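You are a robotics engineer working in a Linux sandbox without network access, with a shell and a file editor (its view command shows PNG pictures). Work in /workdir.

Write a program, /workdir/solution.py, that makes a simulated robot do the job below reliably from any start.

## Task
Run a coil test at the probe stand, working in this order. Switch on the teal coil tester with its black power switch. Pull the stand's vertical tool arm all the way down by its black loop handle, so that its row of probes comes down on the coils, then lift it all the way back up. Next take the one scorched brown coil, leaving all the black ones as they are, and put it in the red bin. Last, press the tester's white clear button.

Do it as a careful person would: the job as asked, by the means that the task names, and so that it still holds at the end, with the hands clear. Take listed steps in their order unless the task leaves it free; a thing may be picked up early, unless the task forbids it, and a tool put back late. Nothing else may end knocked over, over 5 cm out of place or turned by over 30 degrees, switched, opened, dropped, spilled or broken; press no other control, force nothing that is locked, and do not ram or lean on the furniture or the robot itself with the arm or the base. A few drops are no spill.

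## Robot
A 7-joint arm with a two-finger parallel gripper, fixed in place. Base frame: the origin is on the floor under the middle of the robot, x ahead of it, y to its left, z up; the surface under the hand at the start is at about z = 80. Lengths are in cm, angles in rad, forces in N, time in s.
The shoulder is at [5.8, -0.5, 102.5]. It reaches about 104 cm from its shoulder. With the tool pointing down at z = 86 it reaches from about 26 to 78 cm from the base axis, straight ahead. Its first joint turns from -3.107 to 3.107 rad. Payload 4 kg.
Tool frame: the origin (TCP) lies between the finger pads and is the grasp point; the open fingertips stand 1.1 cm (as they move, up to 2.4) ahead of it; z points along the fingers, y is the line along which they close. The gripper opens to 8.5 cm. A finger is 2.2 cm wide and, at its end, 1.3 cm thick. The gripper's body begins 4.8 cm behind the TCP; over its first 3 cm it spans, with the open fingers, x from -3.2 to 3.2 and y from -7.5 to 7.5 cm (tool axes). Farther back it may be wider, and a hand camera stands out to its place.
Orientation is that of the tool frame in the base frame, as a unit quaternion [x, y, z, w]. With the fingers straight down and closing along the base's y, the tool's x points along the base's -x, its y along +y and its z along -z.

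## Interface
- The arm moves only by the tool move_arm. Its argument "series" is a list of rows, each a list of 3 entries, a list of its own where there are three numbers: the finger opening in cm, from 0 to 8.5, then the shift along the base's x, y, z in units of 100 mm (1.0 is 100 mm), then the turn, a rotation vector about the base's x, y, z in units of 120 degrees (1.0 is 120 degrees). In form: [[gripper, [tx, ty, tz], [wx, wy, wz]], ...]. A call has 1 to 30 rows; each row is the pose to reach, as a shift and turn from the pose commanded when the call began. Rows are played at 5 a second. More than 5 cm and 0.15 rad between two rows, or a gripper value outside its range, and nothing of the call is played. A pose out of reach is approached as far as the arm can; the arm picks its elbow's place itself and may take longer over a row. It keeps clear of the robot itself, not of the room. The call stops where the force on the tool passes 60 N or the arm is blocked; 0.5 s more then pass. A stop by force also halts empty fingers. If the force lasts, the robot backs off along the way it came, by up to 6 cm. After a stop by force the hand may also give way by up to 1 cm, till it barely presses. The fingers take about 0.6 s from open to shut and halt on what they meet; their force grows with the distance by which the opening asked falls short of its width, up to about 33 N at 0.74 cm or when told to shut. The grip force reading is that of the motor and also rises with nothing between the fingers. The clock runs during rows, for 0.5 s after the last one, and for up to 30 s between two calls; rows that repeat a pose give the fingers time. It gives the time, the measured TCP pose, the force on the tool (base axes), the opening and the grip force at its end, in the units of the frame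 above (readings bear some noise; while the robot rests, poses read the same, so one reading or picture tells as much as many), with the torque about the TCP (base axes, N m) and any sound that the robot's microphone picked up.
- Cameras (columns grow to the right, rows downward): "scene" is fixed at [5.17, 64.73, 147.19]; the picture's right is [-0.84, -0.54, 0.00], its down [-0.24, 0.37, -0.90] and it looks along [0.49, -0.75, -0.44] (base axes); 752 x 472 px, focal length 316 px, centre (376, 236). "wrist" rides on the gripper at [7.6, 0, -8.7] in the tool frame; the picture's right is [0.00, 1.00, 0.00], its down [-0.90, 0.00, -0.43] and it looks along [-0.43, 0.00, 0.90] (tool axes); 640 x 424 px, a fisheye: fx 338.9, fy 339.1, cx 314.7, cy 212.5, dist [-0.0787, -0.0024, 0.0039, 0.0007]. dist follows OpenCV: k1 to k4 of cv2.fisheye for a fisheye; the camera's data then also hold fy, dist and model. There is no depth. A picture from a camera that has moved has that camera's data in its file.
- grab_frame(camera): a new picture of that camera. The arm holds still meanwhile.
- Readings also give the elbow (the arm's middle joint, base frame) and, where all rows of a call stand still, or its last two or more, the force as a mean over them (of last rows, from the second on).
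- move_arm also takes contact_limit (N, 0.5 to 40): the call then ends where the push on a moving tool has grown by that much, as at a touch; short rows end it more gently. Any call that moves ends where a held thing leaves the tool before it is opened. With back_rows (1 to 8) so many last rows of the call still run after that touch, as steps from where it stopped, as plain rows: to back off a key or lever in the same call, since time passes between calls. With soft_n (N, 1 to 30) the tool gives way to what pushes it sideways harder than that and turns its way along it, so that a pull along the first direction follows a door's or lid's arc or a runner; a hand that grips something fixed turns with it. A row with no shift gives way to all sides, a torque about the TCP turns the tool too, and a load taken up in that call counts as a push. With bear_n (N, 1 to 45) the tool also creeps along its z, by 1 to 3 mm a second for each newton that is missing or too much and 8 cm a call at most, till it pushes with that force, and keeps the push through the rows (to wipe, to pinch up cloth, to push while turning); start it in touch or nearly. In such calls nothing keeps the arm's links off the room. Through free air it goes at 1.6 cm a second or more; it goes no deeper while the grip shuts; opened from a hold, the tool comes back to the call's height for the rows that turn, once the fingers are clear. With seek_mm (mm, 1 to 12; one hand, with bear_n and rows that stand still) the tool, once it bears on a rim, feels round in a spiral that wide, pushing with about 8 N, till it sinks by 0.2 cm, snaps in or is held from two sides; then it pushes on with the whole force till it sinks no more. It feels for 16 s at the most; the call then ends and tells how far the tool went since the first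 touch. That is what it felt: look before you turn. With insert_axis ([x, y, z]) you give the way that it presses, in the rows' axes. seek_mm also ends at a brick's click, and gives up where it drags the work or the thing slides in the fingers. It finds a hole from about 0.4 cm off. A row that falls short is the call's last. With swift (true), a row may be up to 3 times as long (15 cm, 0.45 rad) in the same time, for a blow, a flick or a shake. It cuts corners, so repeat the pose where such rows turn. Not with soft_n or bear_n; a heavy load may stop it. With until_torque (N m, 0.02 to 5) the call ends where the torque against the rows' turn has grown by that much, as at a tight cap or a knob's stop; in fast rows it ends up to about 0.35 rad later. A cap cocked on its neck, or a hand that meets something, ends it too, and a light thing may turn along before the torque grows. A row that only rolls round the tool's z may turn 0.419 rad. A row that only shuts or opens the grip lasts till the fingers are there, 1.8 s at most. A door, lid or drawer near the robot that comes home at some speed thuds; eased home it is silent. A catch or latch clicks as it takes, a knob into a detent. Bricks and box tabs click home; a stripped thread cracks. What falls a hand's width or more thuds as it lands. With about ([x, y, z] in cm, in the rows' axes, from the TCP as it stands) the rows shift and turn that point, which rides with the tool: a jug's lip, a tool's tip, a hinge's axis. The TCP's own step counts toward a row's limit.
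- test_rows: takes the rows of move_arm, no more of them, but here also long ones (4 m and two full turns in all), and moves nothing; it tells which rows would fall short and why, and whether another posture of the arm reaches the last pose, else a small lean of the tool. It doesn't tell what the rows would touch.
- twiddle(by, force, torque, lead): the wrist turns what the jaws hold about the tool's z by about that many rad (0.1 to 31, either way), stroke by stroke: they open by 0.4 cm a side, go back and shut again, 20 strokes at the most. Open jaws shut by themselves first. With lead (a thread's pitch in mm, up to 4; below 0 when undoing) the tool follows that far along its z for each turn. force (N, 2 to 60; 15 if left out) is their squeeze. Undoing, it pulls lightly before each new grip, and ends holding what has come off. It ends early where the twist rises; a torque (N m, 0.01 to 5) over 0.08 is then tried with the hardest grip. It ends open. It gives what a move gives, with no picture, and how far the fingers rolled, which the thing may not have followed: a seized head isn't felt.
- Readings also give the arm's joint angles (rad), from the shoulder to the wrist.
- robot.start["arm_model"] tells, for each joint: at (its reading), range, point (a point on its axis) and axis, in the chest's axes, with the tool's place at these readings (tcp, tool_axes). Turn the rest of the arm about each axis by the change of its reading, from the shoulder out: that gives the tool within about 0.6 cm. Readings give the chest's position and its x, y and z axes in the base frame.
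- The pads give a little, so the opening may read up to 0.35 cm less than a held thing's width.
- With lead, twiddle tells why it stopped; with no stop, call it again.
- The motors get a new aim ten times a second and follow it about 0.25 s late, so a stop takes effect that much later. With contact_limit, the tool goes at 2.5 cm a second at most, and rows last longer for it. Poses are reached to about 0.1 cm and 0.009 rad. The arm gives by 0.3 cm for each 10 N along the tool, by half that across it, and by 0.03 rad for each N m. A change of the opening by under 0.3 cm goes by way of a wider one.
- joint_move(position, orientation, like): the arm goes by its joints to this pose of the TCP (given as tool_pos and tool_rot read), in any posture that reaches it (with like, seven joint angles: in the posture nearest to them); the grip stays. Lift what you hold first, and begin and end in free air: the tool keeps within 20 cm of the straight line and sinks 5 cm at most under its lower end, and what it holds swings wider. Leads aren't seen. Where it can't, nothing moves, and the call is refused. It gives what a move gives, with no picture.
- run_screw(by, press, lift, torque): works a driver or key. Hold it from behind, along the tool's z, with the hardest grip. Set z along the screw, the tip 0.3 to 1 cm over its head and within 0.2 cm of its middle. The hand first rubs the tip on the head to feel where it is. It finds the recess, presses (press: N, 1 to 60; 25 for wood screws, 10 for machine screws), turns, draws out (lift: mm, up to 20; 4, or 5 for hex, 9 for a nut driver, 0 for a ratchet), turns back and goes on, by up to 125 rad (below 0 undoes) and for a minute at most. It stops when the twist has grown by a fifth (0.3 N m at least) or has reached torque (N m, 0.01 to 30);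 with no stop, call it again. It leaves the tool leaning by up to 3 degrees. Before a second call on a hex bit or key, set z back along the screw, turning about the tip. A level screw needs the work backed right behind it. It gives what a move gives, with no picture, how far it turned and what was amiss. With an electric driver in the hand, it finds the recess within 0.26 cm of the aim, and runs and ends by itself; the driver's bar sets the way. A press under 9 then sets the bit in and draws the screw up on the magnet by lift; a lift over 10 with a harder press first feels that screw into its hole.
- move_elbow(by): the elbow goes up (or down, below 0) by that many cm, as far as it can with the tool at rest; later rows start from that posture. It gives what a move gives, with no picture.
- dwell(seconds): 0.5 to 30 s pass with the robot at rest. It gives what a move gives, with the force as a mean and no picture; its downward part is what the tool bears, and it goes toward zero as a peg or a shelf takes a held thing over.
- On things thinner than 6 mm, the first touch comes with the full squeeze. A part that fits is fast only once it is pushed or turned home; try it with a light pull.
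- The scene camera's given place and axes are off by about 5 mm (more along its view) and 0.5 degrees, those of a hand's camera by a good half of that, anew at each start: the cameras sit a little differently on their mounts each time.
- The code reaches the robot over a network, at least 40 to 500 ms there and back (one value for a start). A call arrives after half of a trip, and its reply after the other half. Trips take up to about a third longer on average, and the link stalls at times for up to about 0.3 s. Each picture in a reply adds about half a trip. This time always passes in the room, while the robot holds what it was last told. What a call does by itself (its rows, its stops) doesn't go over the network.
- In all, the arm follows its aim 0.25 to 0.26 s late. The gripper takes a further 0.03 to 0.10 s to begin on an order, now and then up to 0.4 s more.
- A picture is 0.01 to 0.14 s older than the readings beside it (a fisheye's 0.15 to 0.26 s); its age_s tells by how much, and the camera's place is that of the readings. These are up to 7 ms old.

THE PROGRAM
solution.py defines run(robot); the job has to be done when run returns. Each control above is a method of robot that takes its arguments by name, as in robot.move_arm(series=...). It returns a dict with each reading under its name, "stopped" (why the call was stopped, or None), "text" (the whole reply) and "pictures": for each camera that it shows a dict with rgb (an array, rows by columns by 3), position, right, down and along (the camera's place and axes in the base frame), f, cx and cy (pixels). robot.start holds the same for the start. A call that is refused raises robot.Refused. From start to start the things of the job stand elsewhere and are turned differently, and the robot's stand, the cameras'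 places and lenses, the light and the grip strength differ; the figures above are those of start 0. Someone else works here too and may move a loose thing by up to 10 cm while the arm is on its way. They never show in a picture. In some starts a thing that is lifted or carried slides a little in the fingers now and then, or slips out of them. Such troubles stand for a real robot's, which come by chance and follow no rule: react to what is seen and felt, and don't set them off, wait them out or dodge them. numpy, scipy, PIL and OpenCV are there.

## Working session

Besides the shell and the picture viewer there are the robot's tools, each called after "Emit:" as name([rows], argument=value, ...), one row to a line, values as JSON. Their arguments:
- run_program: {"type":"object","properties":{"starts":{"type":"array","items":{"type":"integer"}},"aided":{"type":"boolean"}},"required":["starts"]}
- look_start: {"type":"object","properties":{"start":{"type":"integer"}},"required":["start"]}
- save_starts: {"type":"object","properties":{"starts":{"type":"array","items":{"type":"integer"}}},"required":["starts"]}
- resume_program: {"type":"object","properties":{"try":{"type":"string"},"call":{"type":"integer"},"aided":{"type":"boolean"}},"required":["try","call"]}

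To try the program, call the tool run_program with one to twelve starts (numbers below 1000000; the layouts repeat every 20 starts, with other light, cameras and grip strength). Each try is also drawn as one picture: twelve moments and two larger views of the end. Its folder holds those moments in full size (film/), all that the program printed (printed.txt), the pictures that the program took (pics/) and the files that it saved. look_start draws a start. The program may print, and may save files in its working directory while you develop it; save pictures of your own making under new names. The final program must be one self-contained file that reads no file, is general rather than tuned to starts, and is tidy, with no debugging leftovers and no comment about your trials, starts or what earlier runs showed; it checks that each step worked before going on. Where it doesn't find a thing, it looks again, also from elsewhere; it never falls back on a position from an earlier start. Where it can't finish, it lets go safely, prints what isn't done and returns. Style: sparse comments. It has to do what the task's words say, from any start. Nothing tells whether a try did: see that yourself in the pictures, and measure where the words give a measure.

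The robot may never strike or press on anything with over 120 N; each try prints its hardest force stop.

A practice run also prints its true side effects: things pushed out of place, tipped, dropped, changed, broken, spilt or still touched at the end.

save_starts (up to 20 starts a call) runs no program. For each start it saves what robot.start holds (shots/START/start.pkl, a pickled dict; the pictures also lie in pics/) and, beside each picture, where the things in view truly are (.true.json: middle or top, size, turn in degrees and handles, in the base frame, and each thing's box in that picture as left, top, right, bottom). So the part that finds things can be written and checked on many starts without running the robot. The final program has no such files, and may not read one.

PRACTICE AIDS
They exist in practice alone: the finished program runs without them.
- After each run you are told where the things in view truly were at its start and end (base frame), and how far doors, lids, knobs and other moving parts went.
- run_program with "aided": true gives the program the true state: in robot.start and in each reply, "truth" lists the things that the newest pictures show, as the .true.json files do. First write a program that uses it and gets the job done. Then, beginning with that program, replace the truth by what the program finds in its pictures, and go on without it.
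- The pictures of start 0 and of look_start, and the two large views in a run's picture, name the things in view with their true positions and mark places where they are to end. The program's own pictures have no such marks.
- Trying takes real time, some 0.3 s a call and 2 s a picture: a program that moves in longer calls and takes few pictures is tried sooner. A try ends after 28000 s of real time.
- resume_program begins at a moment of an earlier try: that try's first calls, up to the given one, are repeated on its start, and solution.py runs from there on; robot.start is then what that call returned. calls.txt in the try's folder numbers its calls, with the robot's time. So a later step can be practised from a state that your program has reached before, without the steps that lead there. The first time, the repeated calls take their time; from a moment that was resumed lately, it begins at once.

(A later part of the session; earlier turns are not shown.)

Emit:
run_program(starts=[50001,51003,52004,53006,54008,55010,56013,57015,58017,59018])

```text
start 50001: the program ran to its end; ended at 159 s after 90 calls; force stops 0; side effects: none; picture: runs/025_start50001/film.png
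truly, at the start (base frame, cm): tester power switch middle [69.1, -31.6, 88.1], turned to 0.0 degrees (shut 0.0, open 90.0); vertical tool arm middle [49.5, -60.6, 119.8], slid to 0.0 (shut 0.0, open 11.4); coil part middle [44.5, -65.6, 94.2], turned -135.0 degrees; reject bin middle [25.7, -55.0, 82.5], turned 125.0 degrees; tester clear button middle [62.7, -38.0, 87.1], slid to -0.0 (shut 0.0, open 0.4)
truly, at the end (base frame, cm): tester power switch middle [69.1, -31.6, 88.1], turned to 90.0 degrees (shut 0.0, open 90.0); vertical tool arm middle [49.5, -60.6, 119.8], slid to -0.0 (shut 0.0, open 11.4); coil part middle [25.6, -56.0, 81.1], turned -152.0 degrees; reject bin middle [25.8, -55.0, 82.5], turned 125.0 degrees; tester clear button middle [62.7, -38.0, 87.1], slid to -0.0 (shut 0.0, open 0.4); fifth test probe middle [50.6, -60.3, 108.0], slid to -0.0 (shut 0.0, open 0.6); sixth test probe middle [49.2, -61.7, 108.0], slid to -0.0 (shut 0.0, open 0.6)
truly, parts that move: tester power switch turns from 0 (shut) to 90 (open) degrees: 0 at the start, 0 to 90 on the way, 90 at the end; vertical tool arm slides from 0 (shut) to 114 (open) mm: 0 at the start, 0 to 114 on the way, -0 at the end; tester clear button slides from 0 (shut) to 4 (open) mm: -0 at the start, -0 to 4 on the way, -0 at the end; fifth test probe slides from 0 (shut) to 6 (open) mm: -0 at the start, -0 to 3.8 on the way, -0 at the end; sixth test probe slides from 0 (shut) to 6 (open) mm: -0 at the start, -0 to 3.8 on the way, -0 at the end; first test probe slides from 0 (shut) to 6 (open) mm: -0 at the start, -0 to -0 on the way, -0 at the end; second test probe slides from 0 (shut) to 6 (open) mm: -0 at the start, -0 to 3 on the way, -0 at the end; third test probe slides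 from 0 (shut) to 6 (open) mm: -0 at the start, -0 to 3.7 on the way, -0 at the end
The coil test is done.

start 51003: the program ran to its end; ended at 191 s after 91 calls; force stops 0; side effects: none; picture: runs/025_start51003/film.png
truly, at the start (base frame, cm): tester power switch middle [71.2, 16.5, 88.1], turned to 0.0 degrees (shut 0.0, open 90.0); vertical tool arm middle [77.8, -17.9, 119.8], slid to 0.0 (shut 0.0, open 11.4); coil part middle [77.8, -24.9, 94.2], turned -90.0 degrees; reject bin middle [43.9, -58.3, 82.5], turned -91.0 degrees; tester clear button middle [71.2, 7.5, 87.1], slid to -0.0 (shut 0.0, open 0.4)
truly, at the end (base frame, cm): tester power switch middle [71.2, 16.5, 88.1], turned to 90.0 degrees (shut 0.0, open 90.0); vertical tool arm middle [77.8, -17.9, 119.8], slid to 0.0 (shut 0.0, open 11.4); coil part middle [45.0, -58.4, 81.1], turned -119.0 degrees; reject bin middle [43.9, -58.3, 82.5], turned -91.0 degrees; tester clear button middle [71.2, 7.5, 87.1], slid to -0.0 (shut 0.0, open 0.4); fifth test probe middle [78.4, -16.9, 108.0], slid to -0.0 (shut 0.0, open 0.6); sixth test probe middle [78.4, -18.8, 108.0], slid to -0.0 (shut 0.0, open 0.6)
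truly, parts that move: tester power switch turns from 0 (shut) to 90 (open) degrees: 0 at the start, 0 to 90 on the way, 90 at the end; vertical tool arm slides from 0 (shut) to 114 (open) mm: 0 at the start, 0 to 114 on the way, 0 at the end; tester clear button slides from 0 (shut) to 4 (open) mm: -0 at the start, -0 to 4 on the way, -0 at the end; first test probe slides from 0 (shut) to 6 (open) mm: -0 at the start, -0 to -0 on the way, -0 at the end; second test probe slides from 0 (shut) to 6 (open) mm: -0 at the start, -0 to 3 on the way, -0 at the end; third test probe slides from 0 (shut) to 6 (open) mm: -0 at the start, -0 to 3.7 on the way, -0 at the end; fourth test probe slides from 0 (shut) to 6 (open) mm: -0 at the start, -0 to 3.9 on the way, -0 at the end; infeed speed switch turns from 0 (shut) to 90 (open) degrees: 0 at the start, 0 to 0 on the way, 0 at the end
The coil test is done.

start 52004: the program ran to its end; ended at 176 s after 90 calls; force stops 0; side effects: none; picture: runs/025_start52004/film.png
truly, at the start (base frame, cm): tester power switch middle [58.5, -42.2, 88.1], turned to 0.0 degrees (shut 0.0, open 90.0); vertical tool arm middle [38.8, -71.2, 119.8], slid to 0.0 (shut 0.0, open 11.4); coil part middle [33.8, -76.2, 94.2], turned -135.0 degrees; reject bin middle [22.0, -33.6, 82.5], turned -111.0 degrees; tester clear button middle [52.1, -48.6, 87.1], slid to -0.0 (shut 0.0, open 0.4)
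truly, at the end (base frame, cm): tester power switch middle [58.5, -42.2, 88.1], turned to 90.0 degrees (shut 0.0, open 90.0); vertical tool arm middle [38.8, -71.2, 119.8], slid to 0.0 (shut 0.0, open 11.4); coil part middle [23.4, -34.7, 81.1], turned -129.0 degrees; reject bin middle [22.0, -33.6, 82.5], turned -111.0 degrees; tester clear button middle [52.1, -48.6, 87.1], slid to -0.0 (shut 0.0, open 0.4)
truly, parts that move: tester power switch turns from 0 (shut) to 90 (open) degrees: 0 at the start, 0 to 90 on the way, 90 at the end; vertical tool arm slides from 0 (shut) to 114 (open) mm: 0 at the start, 0 to 114 on the way, 0 at the end; tester clear button slides from 0 (shut) to 4 (open) mm: -0 at the start, -0 to 4 on the way, -0 at the end; first test probe slides from 0 (shut) to 6 (open) mm: -0 at the start, -0 to -0 on the way, -0 at the end; second test probe slides from 0 (shut) to 6 (open) mm: -0 at the start, -0 to 3 on the way, -0 at the end; third test probe slides from 0 (shut) to 6 (open) mm: -0 at the start, -0 to 3.7 on the way, -0 at the end; fourth test probe slides from 0 (shut) to 6 (open) mm: -0 at the start, -0 to 3.9 on the way, -0 at the end; fifth test probe slides from 0 (shut) to 6 (open) mm: -0 at the start, -0 to 3.8 on the way, -0 at the end
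The coil test is done.

start 53006: the program ran to its end; ended at 171 s after 90 calls; force stops 0; side effects: none; picture: runs/025_start53006/film.png
truly, at the start (base frame, cm): tester power switch middle [51.4, -42.2, 88.1], turned to 0.0 degrees (shut 0.0, open 90.0); vertical tool arm middle [31.8, -71.2, 119.8], slid to 0.0 (shut 0.0, open 11.4); coil part middle [26.8, -76.2, 94.2], turned -135.0 degrees; reject bin middle [25.8, -45.0, 82.5], turned 2.0 degrees; tester clear button middle [45.1, -48.6, 87.1], slid to -0.0 (shut 0.0, open 0.4); first test probe middle [41.6, -62.3, 108.0], slid to -0.0 (shut 0.0, open 0.6); second test probe middle [40.2, -63.6, 108.0], slid to -0.0 (shut 0.0, open 0.6); third test probe middle [37.2, -66.6, 108.0], slid to -0.0 (shut 0.0, open 0.6); fourth test probe middle [35.9, -67.9, 108.0], slid to -0.0 (shut 0.0, open 0.6)
truly, at the end (base frame, cm): tester power switch middle [51.4, -42.2, 88.1], turned to 90.0 degrees (shut 0.0, open 90.0); vertical tool arm middle [31.8, -71.2, 119.8], slid to 0.0 (shut 0.0, open 11.4); coil part middle [27.5, -46.2, 81.1], turned -128.0 degrees; reject bin middle [25.8, -45.0, 82.5], turned 2.0 degrees; tester clear button middle [45.1, -48.6, 87.1], slid to -0.0 (shut 0.0, open 0.4); fourth test probe middle [35.9, -67.9, 108.0], slid to -0.0 (shut 0.0, open 0.6); fifth test probe middle [32.9, -70.9, 108.0], slid to -0.0 (shut 0.0, open 0.6); sixth test probe middle [31.6, -72.3, 108.0], slid to -0.0 (shut 0.0, open 0.6)
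truly, parts that move: tester power switch turns from 0 (shut) to 90 (open) degrees: 0 at the start, 0 to 90 on the way, 90 at the end; vertical tool arm slides from 0 (shut) to 114 (open) mm: 0 at the start, 0 to 114 on the way, 0 at the end; tester clear button slides from 0 (shut) to 4 (open) mm: -0 at the start, -0 to 4 on the way, -0 at the end; first test probe slides from 0 (shut) to 6 (open) mm: -0 at the start, -0 to -0 on the way, -0 at the end; second test probe slides from 0 (shut) to 6 (open) mm: -0 at the start, -0 to 3 on the way, -0 at the end; third test probe slides from 0 (shut) to 6 (open) mm: -0 at the start, -0 to 3.7 on the way, -0 at the end; fourth test probe slides from 0 (shut) to 6 (open) mm: -0 at the start, -0 to 3.9 on the way, -0 at the end; fifth test probe slides from 0 (shut) to 6 (open) mm: -0 at the start, -0 to 3.8 on the way, -0 at the end
The coil test is done.

start 54008: the program ran to its end; ended at 209 s after 90 calls; force stops 0; side effects: none; picture: runs/025_start54008/film.png
truly, at the start (base frame, cm): tester power switch middle [54.9, -38.7, 88.1], turned to 0.0 degrees (shut 0.0, open 90.0); vertical tool arm middle [35.3, -67.7, 119.8], slid to 0.0 (shut 0.0, open 11.4); coil part middle [30.3, -72.6, 94.2], turned -135.0 degrees; reject bin middle [13.0, -58.6, 82.5], turned 16.0 degrees; tester clear button middle [48.6, -45.0, 87.1], slid to -0.0 (shut 0.0, open 0.4)
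truly, at the end (base frame, cm): tester power switch middle [54.9, -38.7, 88.1], turned to 90.0 degrees (shut 0.0, open 90.0); vertical tool arm middle [35.3, -67.7, 119.8], slid to 0.0 (shut 0.0, open 11.4); coil part middle [12.2, -60.0, 81.1], turned -172.0 degrees; reject bin middle [13.0, -58.6, 82.5], turned 16.0 degrees; tester clear button middle [48.6, -45.0, 87.1], slid to -0.0 (shut 0.0, open 0.4); fifth test probe middle [36.5, -67.3, 108.0], slid to -0.0 (shut 0.0, open 0.6); sixth test probe middle [35.1, -68.7, 108.0], slid to -0.0 (shut 0.0, open 0.6)
truly, parts that move: tester power switch turns from 0 (shut) to 90 (open) degrees: 0 at the start, 0 to 90 on the way, 90 at the end; vertical tool arm slides from 0 (shut) to 114 (open) mm: 0 at the start, 0 to 114 on the way, 0 at the end; tester clear button slides from 0 (shut) to 4 (open) mm: -0 at the start, -0 to 4 on the way, -0 at the end; infeed speed switch turns from 0 (shut) to 90 (open) degrees: 0 at the start, 0 to 0 on the way, 0 at the end; infeed stop button slides from 0 (shut) to 4 (open) mm: -0 at the start, -0 to -0 on the way, -0 at the end; second test probe slides from 0 (shut) to 6 (open) mm: -0 at the start, -0 to 3 on the way, -0 at the end; third test probe slides from 0 (shut) to 6 (open) mm: -0 at the start, -0 to 3.7 on the way, -0 at the end; fourth test probe slides from 0 (shut) to 6 (open) mm: -0 at the start, -0 to 3.9 on the way, -0 at the end
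The coil test is done.

start 55010: the program ran to its end; ended at 171 s after 90 calls; force stops 0; side effects: none; picture: runs/025_start55010/film.png
truly, at the start (base frame, cm): tester power switch middle [51.4, -42.2, 88.1], turned to 0.0 degrees (shut 0.0, open 90.0); vertical tool arm middle [31.8, -71.2, 119.8], slid to 0.0 (shut 0.0, open 11.4); coil part middle [26.8, -76.2, 94.2], turned -135.0 degrees; reject bin middle [8.3, -58.9, 82.5], turned 131.0 degrees; tester clear button middle [45.1, -48.6, 87.1], slid to -0.0 (shut 0.0, open 0.4); first test probe middle [41.6, -62.3, 108.0], slid to -0.0 (shut 0.0, open 0.6); second test probe middle [40.2, -63.6, 108.0], slid to -0.0 (shut 0.0, open 0.6); third test probe middle [37.2, -66.6, 108.0], slid to -0.0 (shut 0.0, open 0.6); fourth test probe middle [35.9, -67.9, 108.0], slid to -0.0 (shut 0.0, open 0.6); fifth test probe middle [32.9, -70.9, 108.0], slid to -0.0 (shut 0.0, open 0.6)
truly, at the end (base frame, cm): tester power switch middle [51.4, -42.2, 88.1], turned to 90.0 degrees (shut 0.0, open 90.0); vertical tool arm middle [31.8, -71.2, 119.8], slid to -0.0 (shut 0.0, open 11.4); coil part middle [8.3, -60.4, 81.1], turned -164.0 degrees; reject bin middle [8.3, -58.9, 82.5], turned 131.0 degrees; tester clear button middle [45.1, -48.6, 87.1], slid to -0.0 (shut 0.0, open 0.4); fifth test probe middle [32.9, -70.9, 108.0], slid to -0.0 (shut 0.0, open 0.6); sixth test probe middle [31.6, -72.3, 108.0], slid to -0.0 (shut 0.0, open 0.6)
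truly, parts that move: tester power switch turns from 0 (shut) to 90 (open) degrees: 0 at the start, 0 to 90 on the way, 90 at the end; vertical tool arm slides from 0 (shut) to 114 (open) mm: 0 at the start, 0 to 114 on the way, -0 at the end; tester clear button slides from 0 (shut) to 4 (open) mm: -0 at the start, -0 to 4 on the way, -0 at the end; first test probe slides from 0 (shut) to 6 (open) mm: -0 at the start, -0 to -0 on the way, -0 at the end; second test probe slides from 0 (shut) to 6 (open) mm: -0 at the start, -0 to 3 on the way, -0 at the end; third test probe slides from 0 (shut) to 6 (open) mm: -0 at the start, -0 to 3.7 on the way, -0 at the end; fourth test probe slides from 0 (shut) to 6 (open) mm: -0 at the start, -0 to 3.9 on the way, -0 at the end; fifth test probe slides from 0 (shut) to 6 (open) mm: -0 at the start, -0 to 3.8 on the way, -0 at the end
The coil test is done.

start 56013: the program ran to its end; ended at 192 s after 90 calls; force stops 0; side effects: none; picture: runs/025_start56013/film.png
truly, at the start (base frame, cm): tester power switch middle [62.0, -38.7, 88.1], turned to 0.0 degrees (shut 0.0, open 90.0); vertical tool arm middle [42.4, -67.7, 119.8], slid to 0.0 (shut 0.0, open 11.4); coil part middle [37.4, -72.6, 94.2], turned -135.0 degrees; reject bin middle [29.7, -45.8, 82.5], turned -67.0 degrees; tester clear button middle [55.7, -45.0, 87.1], slid to -0.0 (shut 0.0, open 0.4)
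truly, at the end (base frame, cm): tester power switch middle [62.0, -38.7, 88.1], turned to 90.0 degrees (shut 0.0, open 90.0); vertical tool arm middle [42.4, -67.7, 119.8], slid to 0.0 (shut 0.0, open 11.4); coil part middle [29.4, -46.2, 81.1], turned -142.0 degrees; reject bin middle [29.7, -45.8, 82.5], turned -67.0 degrees; tester clear button middle [55.7, -45.0, 87.1], slid to -0.0 (shut 0.0, open 0.4); fifth test probe middle [43.5, -67.3, 108.0], slid to -0.0 (shut 0.0, open 0.6)
truly, parts that move: tester power switch turns from 0 (shut) to 90 (open) degrees: 0 at the start, 0 to 90 on the way, 90 at the end; vertical tool arm slides from 0 (shut) to 114 (open) mm: 0 at the start, 0 to 114 on the way, 0 at the end; tester clear button slides from 0 (shut) to 4 (open) mm: -0 at the start, -0 to 4 on the way, -0 at the end; first test probe slides from 0 (shut) to 6 (open) mm: -0 at the start, -0 to -0 on the way, -0 at the end; second test probe slides from 0 (shut) to 6 (open) mm: -0 at the start, -0 to 3 on the way, -0 at the end; third test probe slides from 0 (shut) to 6 (open) mm: -0 at the start, -0 to 3.7 on the way, -0 at the end; fourth test probe slides from 0 (shut) to 6 (open) mm: -0 at the start, -0 to 3.9 on the way, -0 at the end; infeed speed switch turns from 0 (shut) to 90 (open) degrees: 0 at the start, 0 to 0 on the way, 0 at the end
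The coil test is done.

start 57015: the program ran to its end; ended at 166 s after 90 calls; force stops 0; side effects: none; picture: runs/025_start57015/film.png
truly, at the start (base frame, cm): tester power switch middle [71.2, 11.5, 88.1], turned to 0.0 degrees (shut 0.0, open 90.0); vertical tool arm middle [77.8, -22.9, 119.8], slid to 0.0 (shut 0.0, open 11.4); coil part middle [77.8, -29.9, 94.2], turned -90.0 degrees; reject bin middle [44.5, -7.4, 82.5], turned 161.0 degrees; tester clear button middle [71.2, 2.5, 87.1], slid to -0.0 (shut 0.0, open 0.4)
truly, at the end (base frame, cm): tester power switch middle [71.2, 11.5, 88.1], turned to 89.9 degrees (shut 0.0, open 90.0); vertical tool arm middle [77.8, -22.9, 119.8], slid to 0.0 (shut 0.0, open 11.4); coil part middle [44.4, -7.3, 81.1], turned -96.0 degrees; reject bin middle [44.5, -7.4, 82.5], turned 161.0 degrees; tester clear button middle [71.2, 2.5, 87.1], slid to -0.0 (shut 0.0, open 0.4); fifth test probe middle [78.4, -21.9, 108.0], slid to -0.0 (shut 0.0, open 0.6); sixth test probe middle [78.4, -23.8, 108.0], slid to -0.0 (shut 0.0, open 0.6)
truly, parts that move: tester power switch turns from 0 (shut) to 90 (open) degrees: 0 at the start, 0 to 90 on the way, 89.9 at the end; vertical tool arm slides from 0 (shut) to 114 (open) mm: 0 at the start, 0 to 114 on the way, 0 at the end; tester clear button slides from 0 (shut) to 4 (open) mm: -0 at the start, -0 to 4 on the way, -0 at the end; third test probe slides from 0 (shut) to 6 (open) mm: -0 at the start, -0 to 3.7 on the way, -0 at the end; fourth test probe slides from 0 (shut) to 6 (open) mm: -0 at the start, -0 to 3.9 on the way, -0 at the end; infeed speed switch turns from 0 (shut) to 90 (open) degrees: 0 at the start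, 0 to 0 on the way, 0 at the end; infeed stop button slides from 0 (shut) to 4 (open) mm: -0 at the start, -0 to -0 on the way, -0 at the end; infeed start button slides from 0 (shut) to 4 (open) mm: -0 at the start, -0 to -0 on the way, -0 at the end
The coil test is done.

start 58017: the program ran to its end; ended at 172 s after 89 calls; force stops 0; side effects: none; picture: runs/025_start58017/film.png
truly, at the start (base frame, cm): tester power switch middle [54.9, -38.7, 88.1], turned to 0.0 degrees (shut 0.0, open 90.0); vertical tool arm middle [35.3, -67.7, 119.8], slid to 0.0 (shut 0.0, open 11.4); coil part middle [30.3, -72.6, 94.2], turned -135.0 degrees; reject bin middle [4.5, -54.4, 82.5], turned 103.0 degrees; tester clear button middle [48.6, -45.0, 87.1], slid to -0.0 (shut 0.0, open 0.4); first test probe middle [45.1, -58.7, 108.0], slid to -0.0 (shut 0.0, open 0.6); second test probe middle [43.7, -60.1, 108.0], slid to -0.0 (shut 0.0, open 0.6)
truly, at the end (base frame, cm): tester power switch middle [54.9, -38.7, 88.1], turned to 90.0 degrees (shut 0.0, open 90.0); vertical tool arm middle [35.3, -67.7, 119.8], slid to -0.0 (shut 0.0, open 11.4); coil part middle [4.6, -54.5, 81.1], turned -171.0 degrees; reject bin middle [4.5, -54.4, 82.5], turned 103.0 degrees; tester clear button middle [48.6, -45.0, 87.1], slid to -0.0 (shut 0.0, open 0.4); third test probe middle [40.8, -63.0, 108.0], slid to -0.0 (shut 0.0, open 0.6); fourth test probe middle [39.4, -64.4, 108.0], slid to -0.0 (shut 0.0, open 0.6); fifth test probe middle [36.5, -67.3, 108.0], slid to -0.0 (shut 0.0, open 0.6); sixth test probe middle [35.1, -68.7, 108.0], slid to -0.0 (shut 0.0, open 0.6)
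truly, parts that move: tester power switch turns from 0 (shut) to 90 (open) degrees: 0 at the start, 0 to 90 on the way, 90 at the end; vertical tool arm slides from 0 (shut) to 114 (open) mm: 0 at the start, 0 to 114 on the way, -0 at the end; tester clear button slides from 0 (shut) to 4 (open) mm: -0 at the start, -0 to 4 on the way, -0 at the end; first test probe slides from 0 (shut) to 6 (open) mm: -0 at the start, -0 to -0 on the way, -0 at the end; second test probe slides from 0 (shut) to 6 (open) mm: -0 at the start, -0 to 3 on the way, -0 at the end; third test probe slides from 0 (shut) to 6 (open) mm: -0 at the start, -0 to 3.7 on the way, -0 at the end; fourth test probe slides from 0 (shut) to 6 (open) mm: -0 at the start, -0 to 3.9 on the way, -0 at the end; fifth test probe slides from 0 (shut) to 6 (open) mm: -0 at the start, -0 to 3.8 on the way, -0 at the end
The coil test is done.

start 59018: the program ran to its end; ended at 155 s after 89 calls; force stops 0; side effects: none; picture: runs/025_start59018/film.png
truly, at the start (base frame, cm): tester power switch middle [62.0, -24.5, 88.1], turned to 0.0 degrees (shut 0.0, open 90.0); vertical tool arm middle [42.4, -53.5, 119.8], slid to 0.0 (shut 0.0, open 11.4); coil part middle [37.4, -58.5, 94.2], turned -135.0 degrees; reject bin middle [2.1, -58.8, 82.5], turned -89.0 degrees; tester clear button middle [55.7, -30.9, 87.1], slid to -0.0 (shut 0.0, open 0.4); first test probe middle [52.2, -44.6, 108.0], slid to -0.0 (shut 0.0, open 0.6)
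truly, at the end (base frame, cm): tester power switch middle [62.0, -24.5, 88.1], turned to 90.0 degrees (shut 0.0, open 90.0); vertical tool arm middle [42.4, -53.5, 119.8], slid to -0.0 (shut 0.0, open 11.4); coil part middle [2.5, -58.5, 81.1], turned -166.0 degrees; reject bin middle [2.1, -58.8, 82.5], turned -89.0 degrees; tester clear button middle [55.7, -30.9, 87.1], slid to -0.0 (shut 0.0, open 0.4); first test probe middle [52.2, -44.6, 108.0], slid to -0.0 (shut 0.0, open 0.6); second test probe middle [50.8, -46.0, 108.0], slid to -0.0 (shut 0.0, open 0.6); third test probe middle [47.8, -48.9, 108.0], slid to -0.0 (shut 0.0, open 0.6); fourth test probe middle [46.5, -50.3, 108.0], slid to -0.0 (shut 0.0, open 0.6); fifth test probe middle [43.5, -53.2, 108.0], slid to -0.0 (shut 0.0, open 0.6); sixth test probe middle [42.2, -54.6, 108.0], slid to -0.0 (shut 0.0, open 0.6); seventh test probe middle [39.2, -57.5, 108.0], slid to -0.0 (shut 0.0, open 0.6); eighth test probe middle [37.8, -58.9, 108.0], slid to -0.0 (shut 0.0, open 0.6); coil part middle [50.8, -45.9, 94.1], turned -135.0 degrees; coil part middle [46.4, -50.3, 94.1], turned -135.0 degrees; ninth test probe middle [34.9, -61.8, 108.0], slid to -0.0 (shut 0.0, open 0.6)
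truly, parts that move: tester power switch turns from 0 (shut) to 90 (open) degrees: 0 at the start, 0 to 90 on the way, 90 at the end; vertical tool arm slides from 0 (shut) to 114 (open) mm: 0 at the start, 0 to 114 on the way, -0 at the end; tester clear button slides from 0 (shut) to 4 (open) mm: -0 at the start, -0 to 4 on the way, -0 at the end; first test probe slides from 0 (shut) to 6 (open) mm: -0 at the start, -0 to -0 on the way, -0 at the end; second test probe slides from 0 (shut) to 6 (open) mm: -0 at the start, -0 to 3 on the way, -0 at the end; third test probe slides from 0 (shut) to 6 (open) mm: -0 at the start, -0 to 3.7 on the way, -0 at the end; fourth test probe slides from 0 (shut) to 6 (open) mm: -0 at the start, -0 to 3.9 on the way, -0 at the end; fifth test probe slides from 0 (shut) to 6 (open) mm: -0 at the start, -0 to 3.8 on the way, -0 at the end
The coil test is done.
```

View /workdir/runs/025_start51003/film.png

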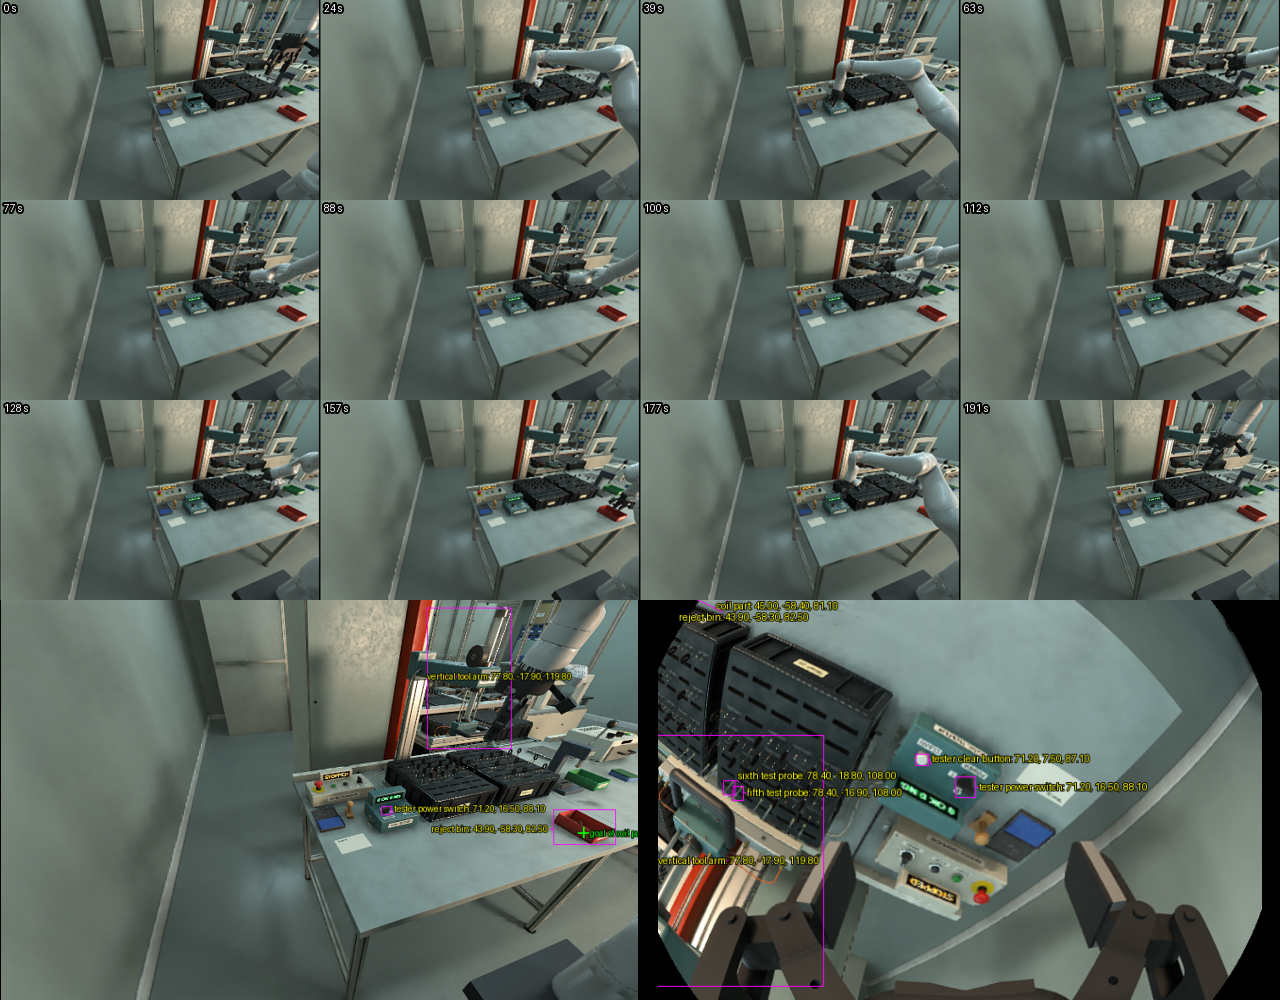

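```bash
cd /workdir && for d in runs/025_*; do echo "$d: $(cat $d/printed.txt | tr '\n' ' ') thuds: $(grep -ci thud $d/calls.txt)"; done; sed -n 1,100p runs/025_start51003/calls.txt | cut -c1-160 | tail -45; cmp solution.py dev/main.py && echo final-in-place
```

```text
runs/025_start50001: The coil test is done.  thuds: 0
runs/025_start51003: The coil test is done.  thuds: 0
runs/025_start52004: The coil test is done.  thuds: 0
runs/025_start53006: The coil test is done.  thuds: 0
runs/025_start54008: The coil test is done.  thuds: 0
runs/025_start55010: The coil test is done.  thuds: 0
runs/025_start56013: The coil test is done.  thuds: 0
runs/025_start57015: The coil test is done.  thuds: 0
runs/025_start58017: The coil test is done.  thuds: 0
runs/025_start59018: The coil test is done.  thuds: 0
47 108.7 s move_arm
48 110.5 s move_arm
49 112.3 s move_arm
50 116.1 s move_arm
51 116.5 s grab_frame
52 120.4 s move_arm
53 120.7 s grab_frame
54 125.6 s move_arm
55 125.9 s grab_frame
56 127.9 s move_arm
57 128.2 s grab_frame
58 130.1 s move_arm
59 130.4 s grab_frame
60 133.8 s move_arm
61 134.1 s grab_frame
62 136.9 s move_arm
63 138.7 s move_arm
64 141.0 s move_arm
65 143.6 s move_arm
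66 147.3 s move_arm
67 147.6 s grab_frame
68 149.7 s move_arm
69 150.1 s grab_frame
70 154.6 s move_arm
71 155.0 s grab_frame
72 157.2 s move_arm
73 158.8 s move_arm
74 160.5 s move_arm
75 160.8 s grab_frame
76 163.8 s move_arm
77 167.3 s joint_move
78 168.4 s move_arm
79 170.8 s joint_move
80 171.8 s move_arm
81 174.5 s move_arm
82 174.8 s grab_frame
83 176.6 s move_arm
84 178.4 s move_arm
85 181.2 s move_arm
86 182.6 s move_arm
87 184.1 s move_arm
88 185.5 s move_arm
89 187.6 s move_arm
90 187.9 s grab_frame
91 190.4 s move_arm
final-in-place
```

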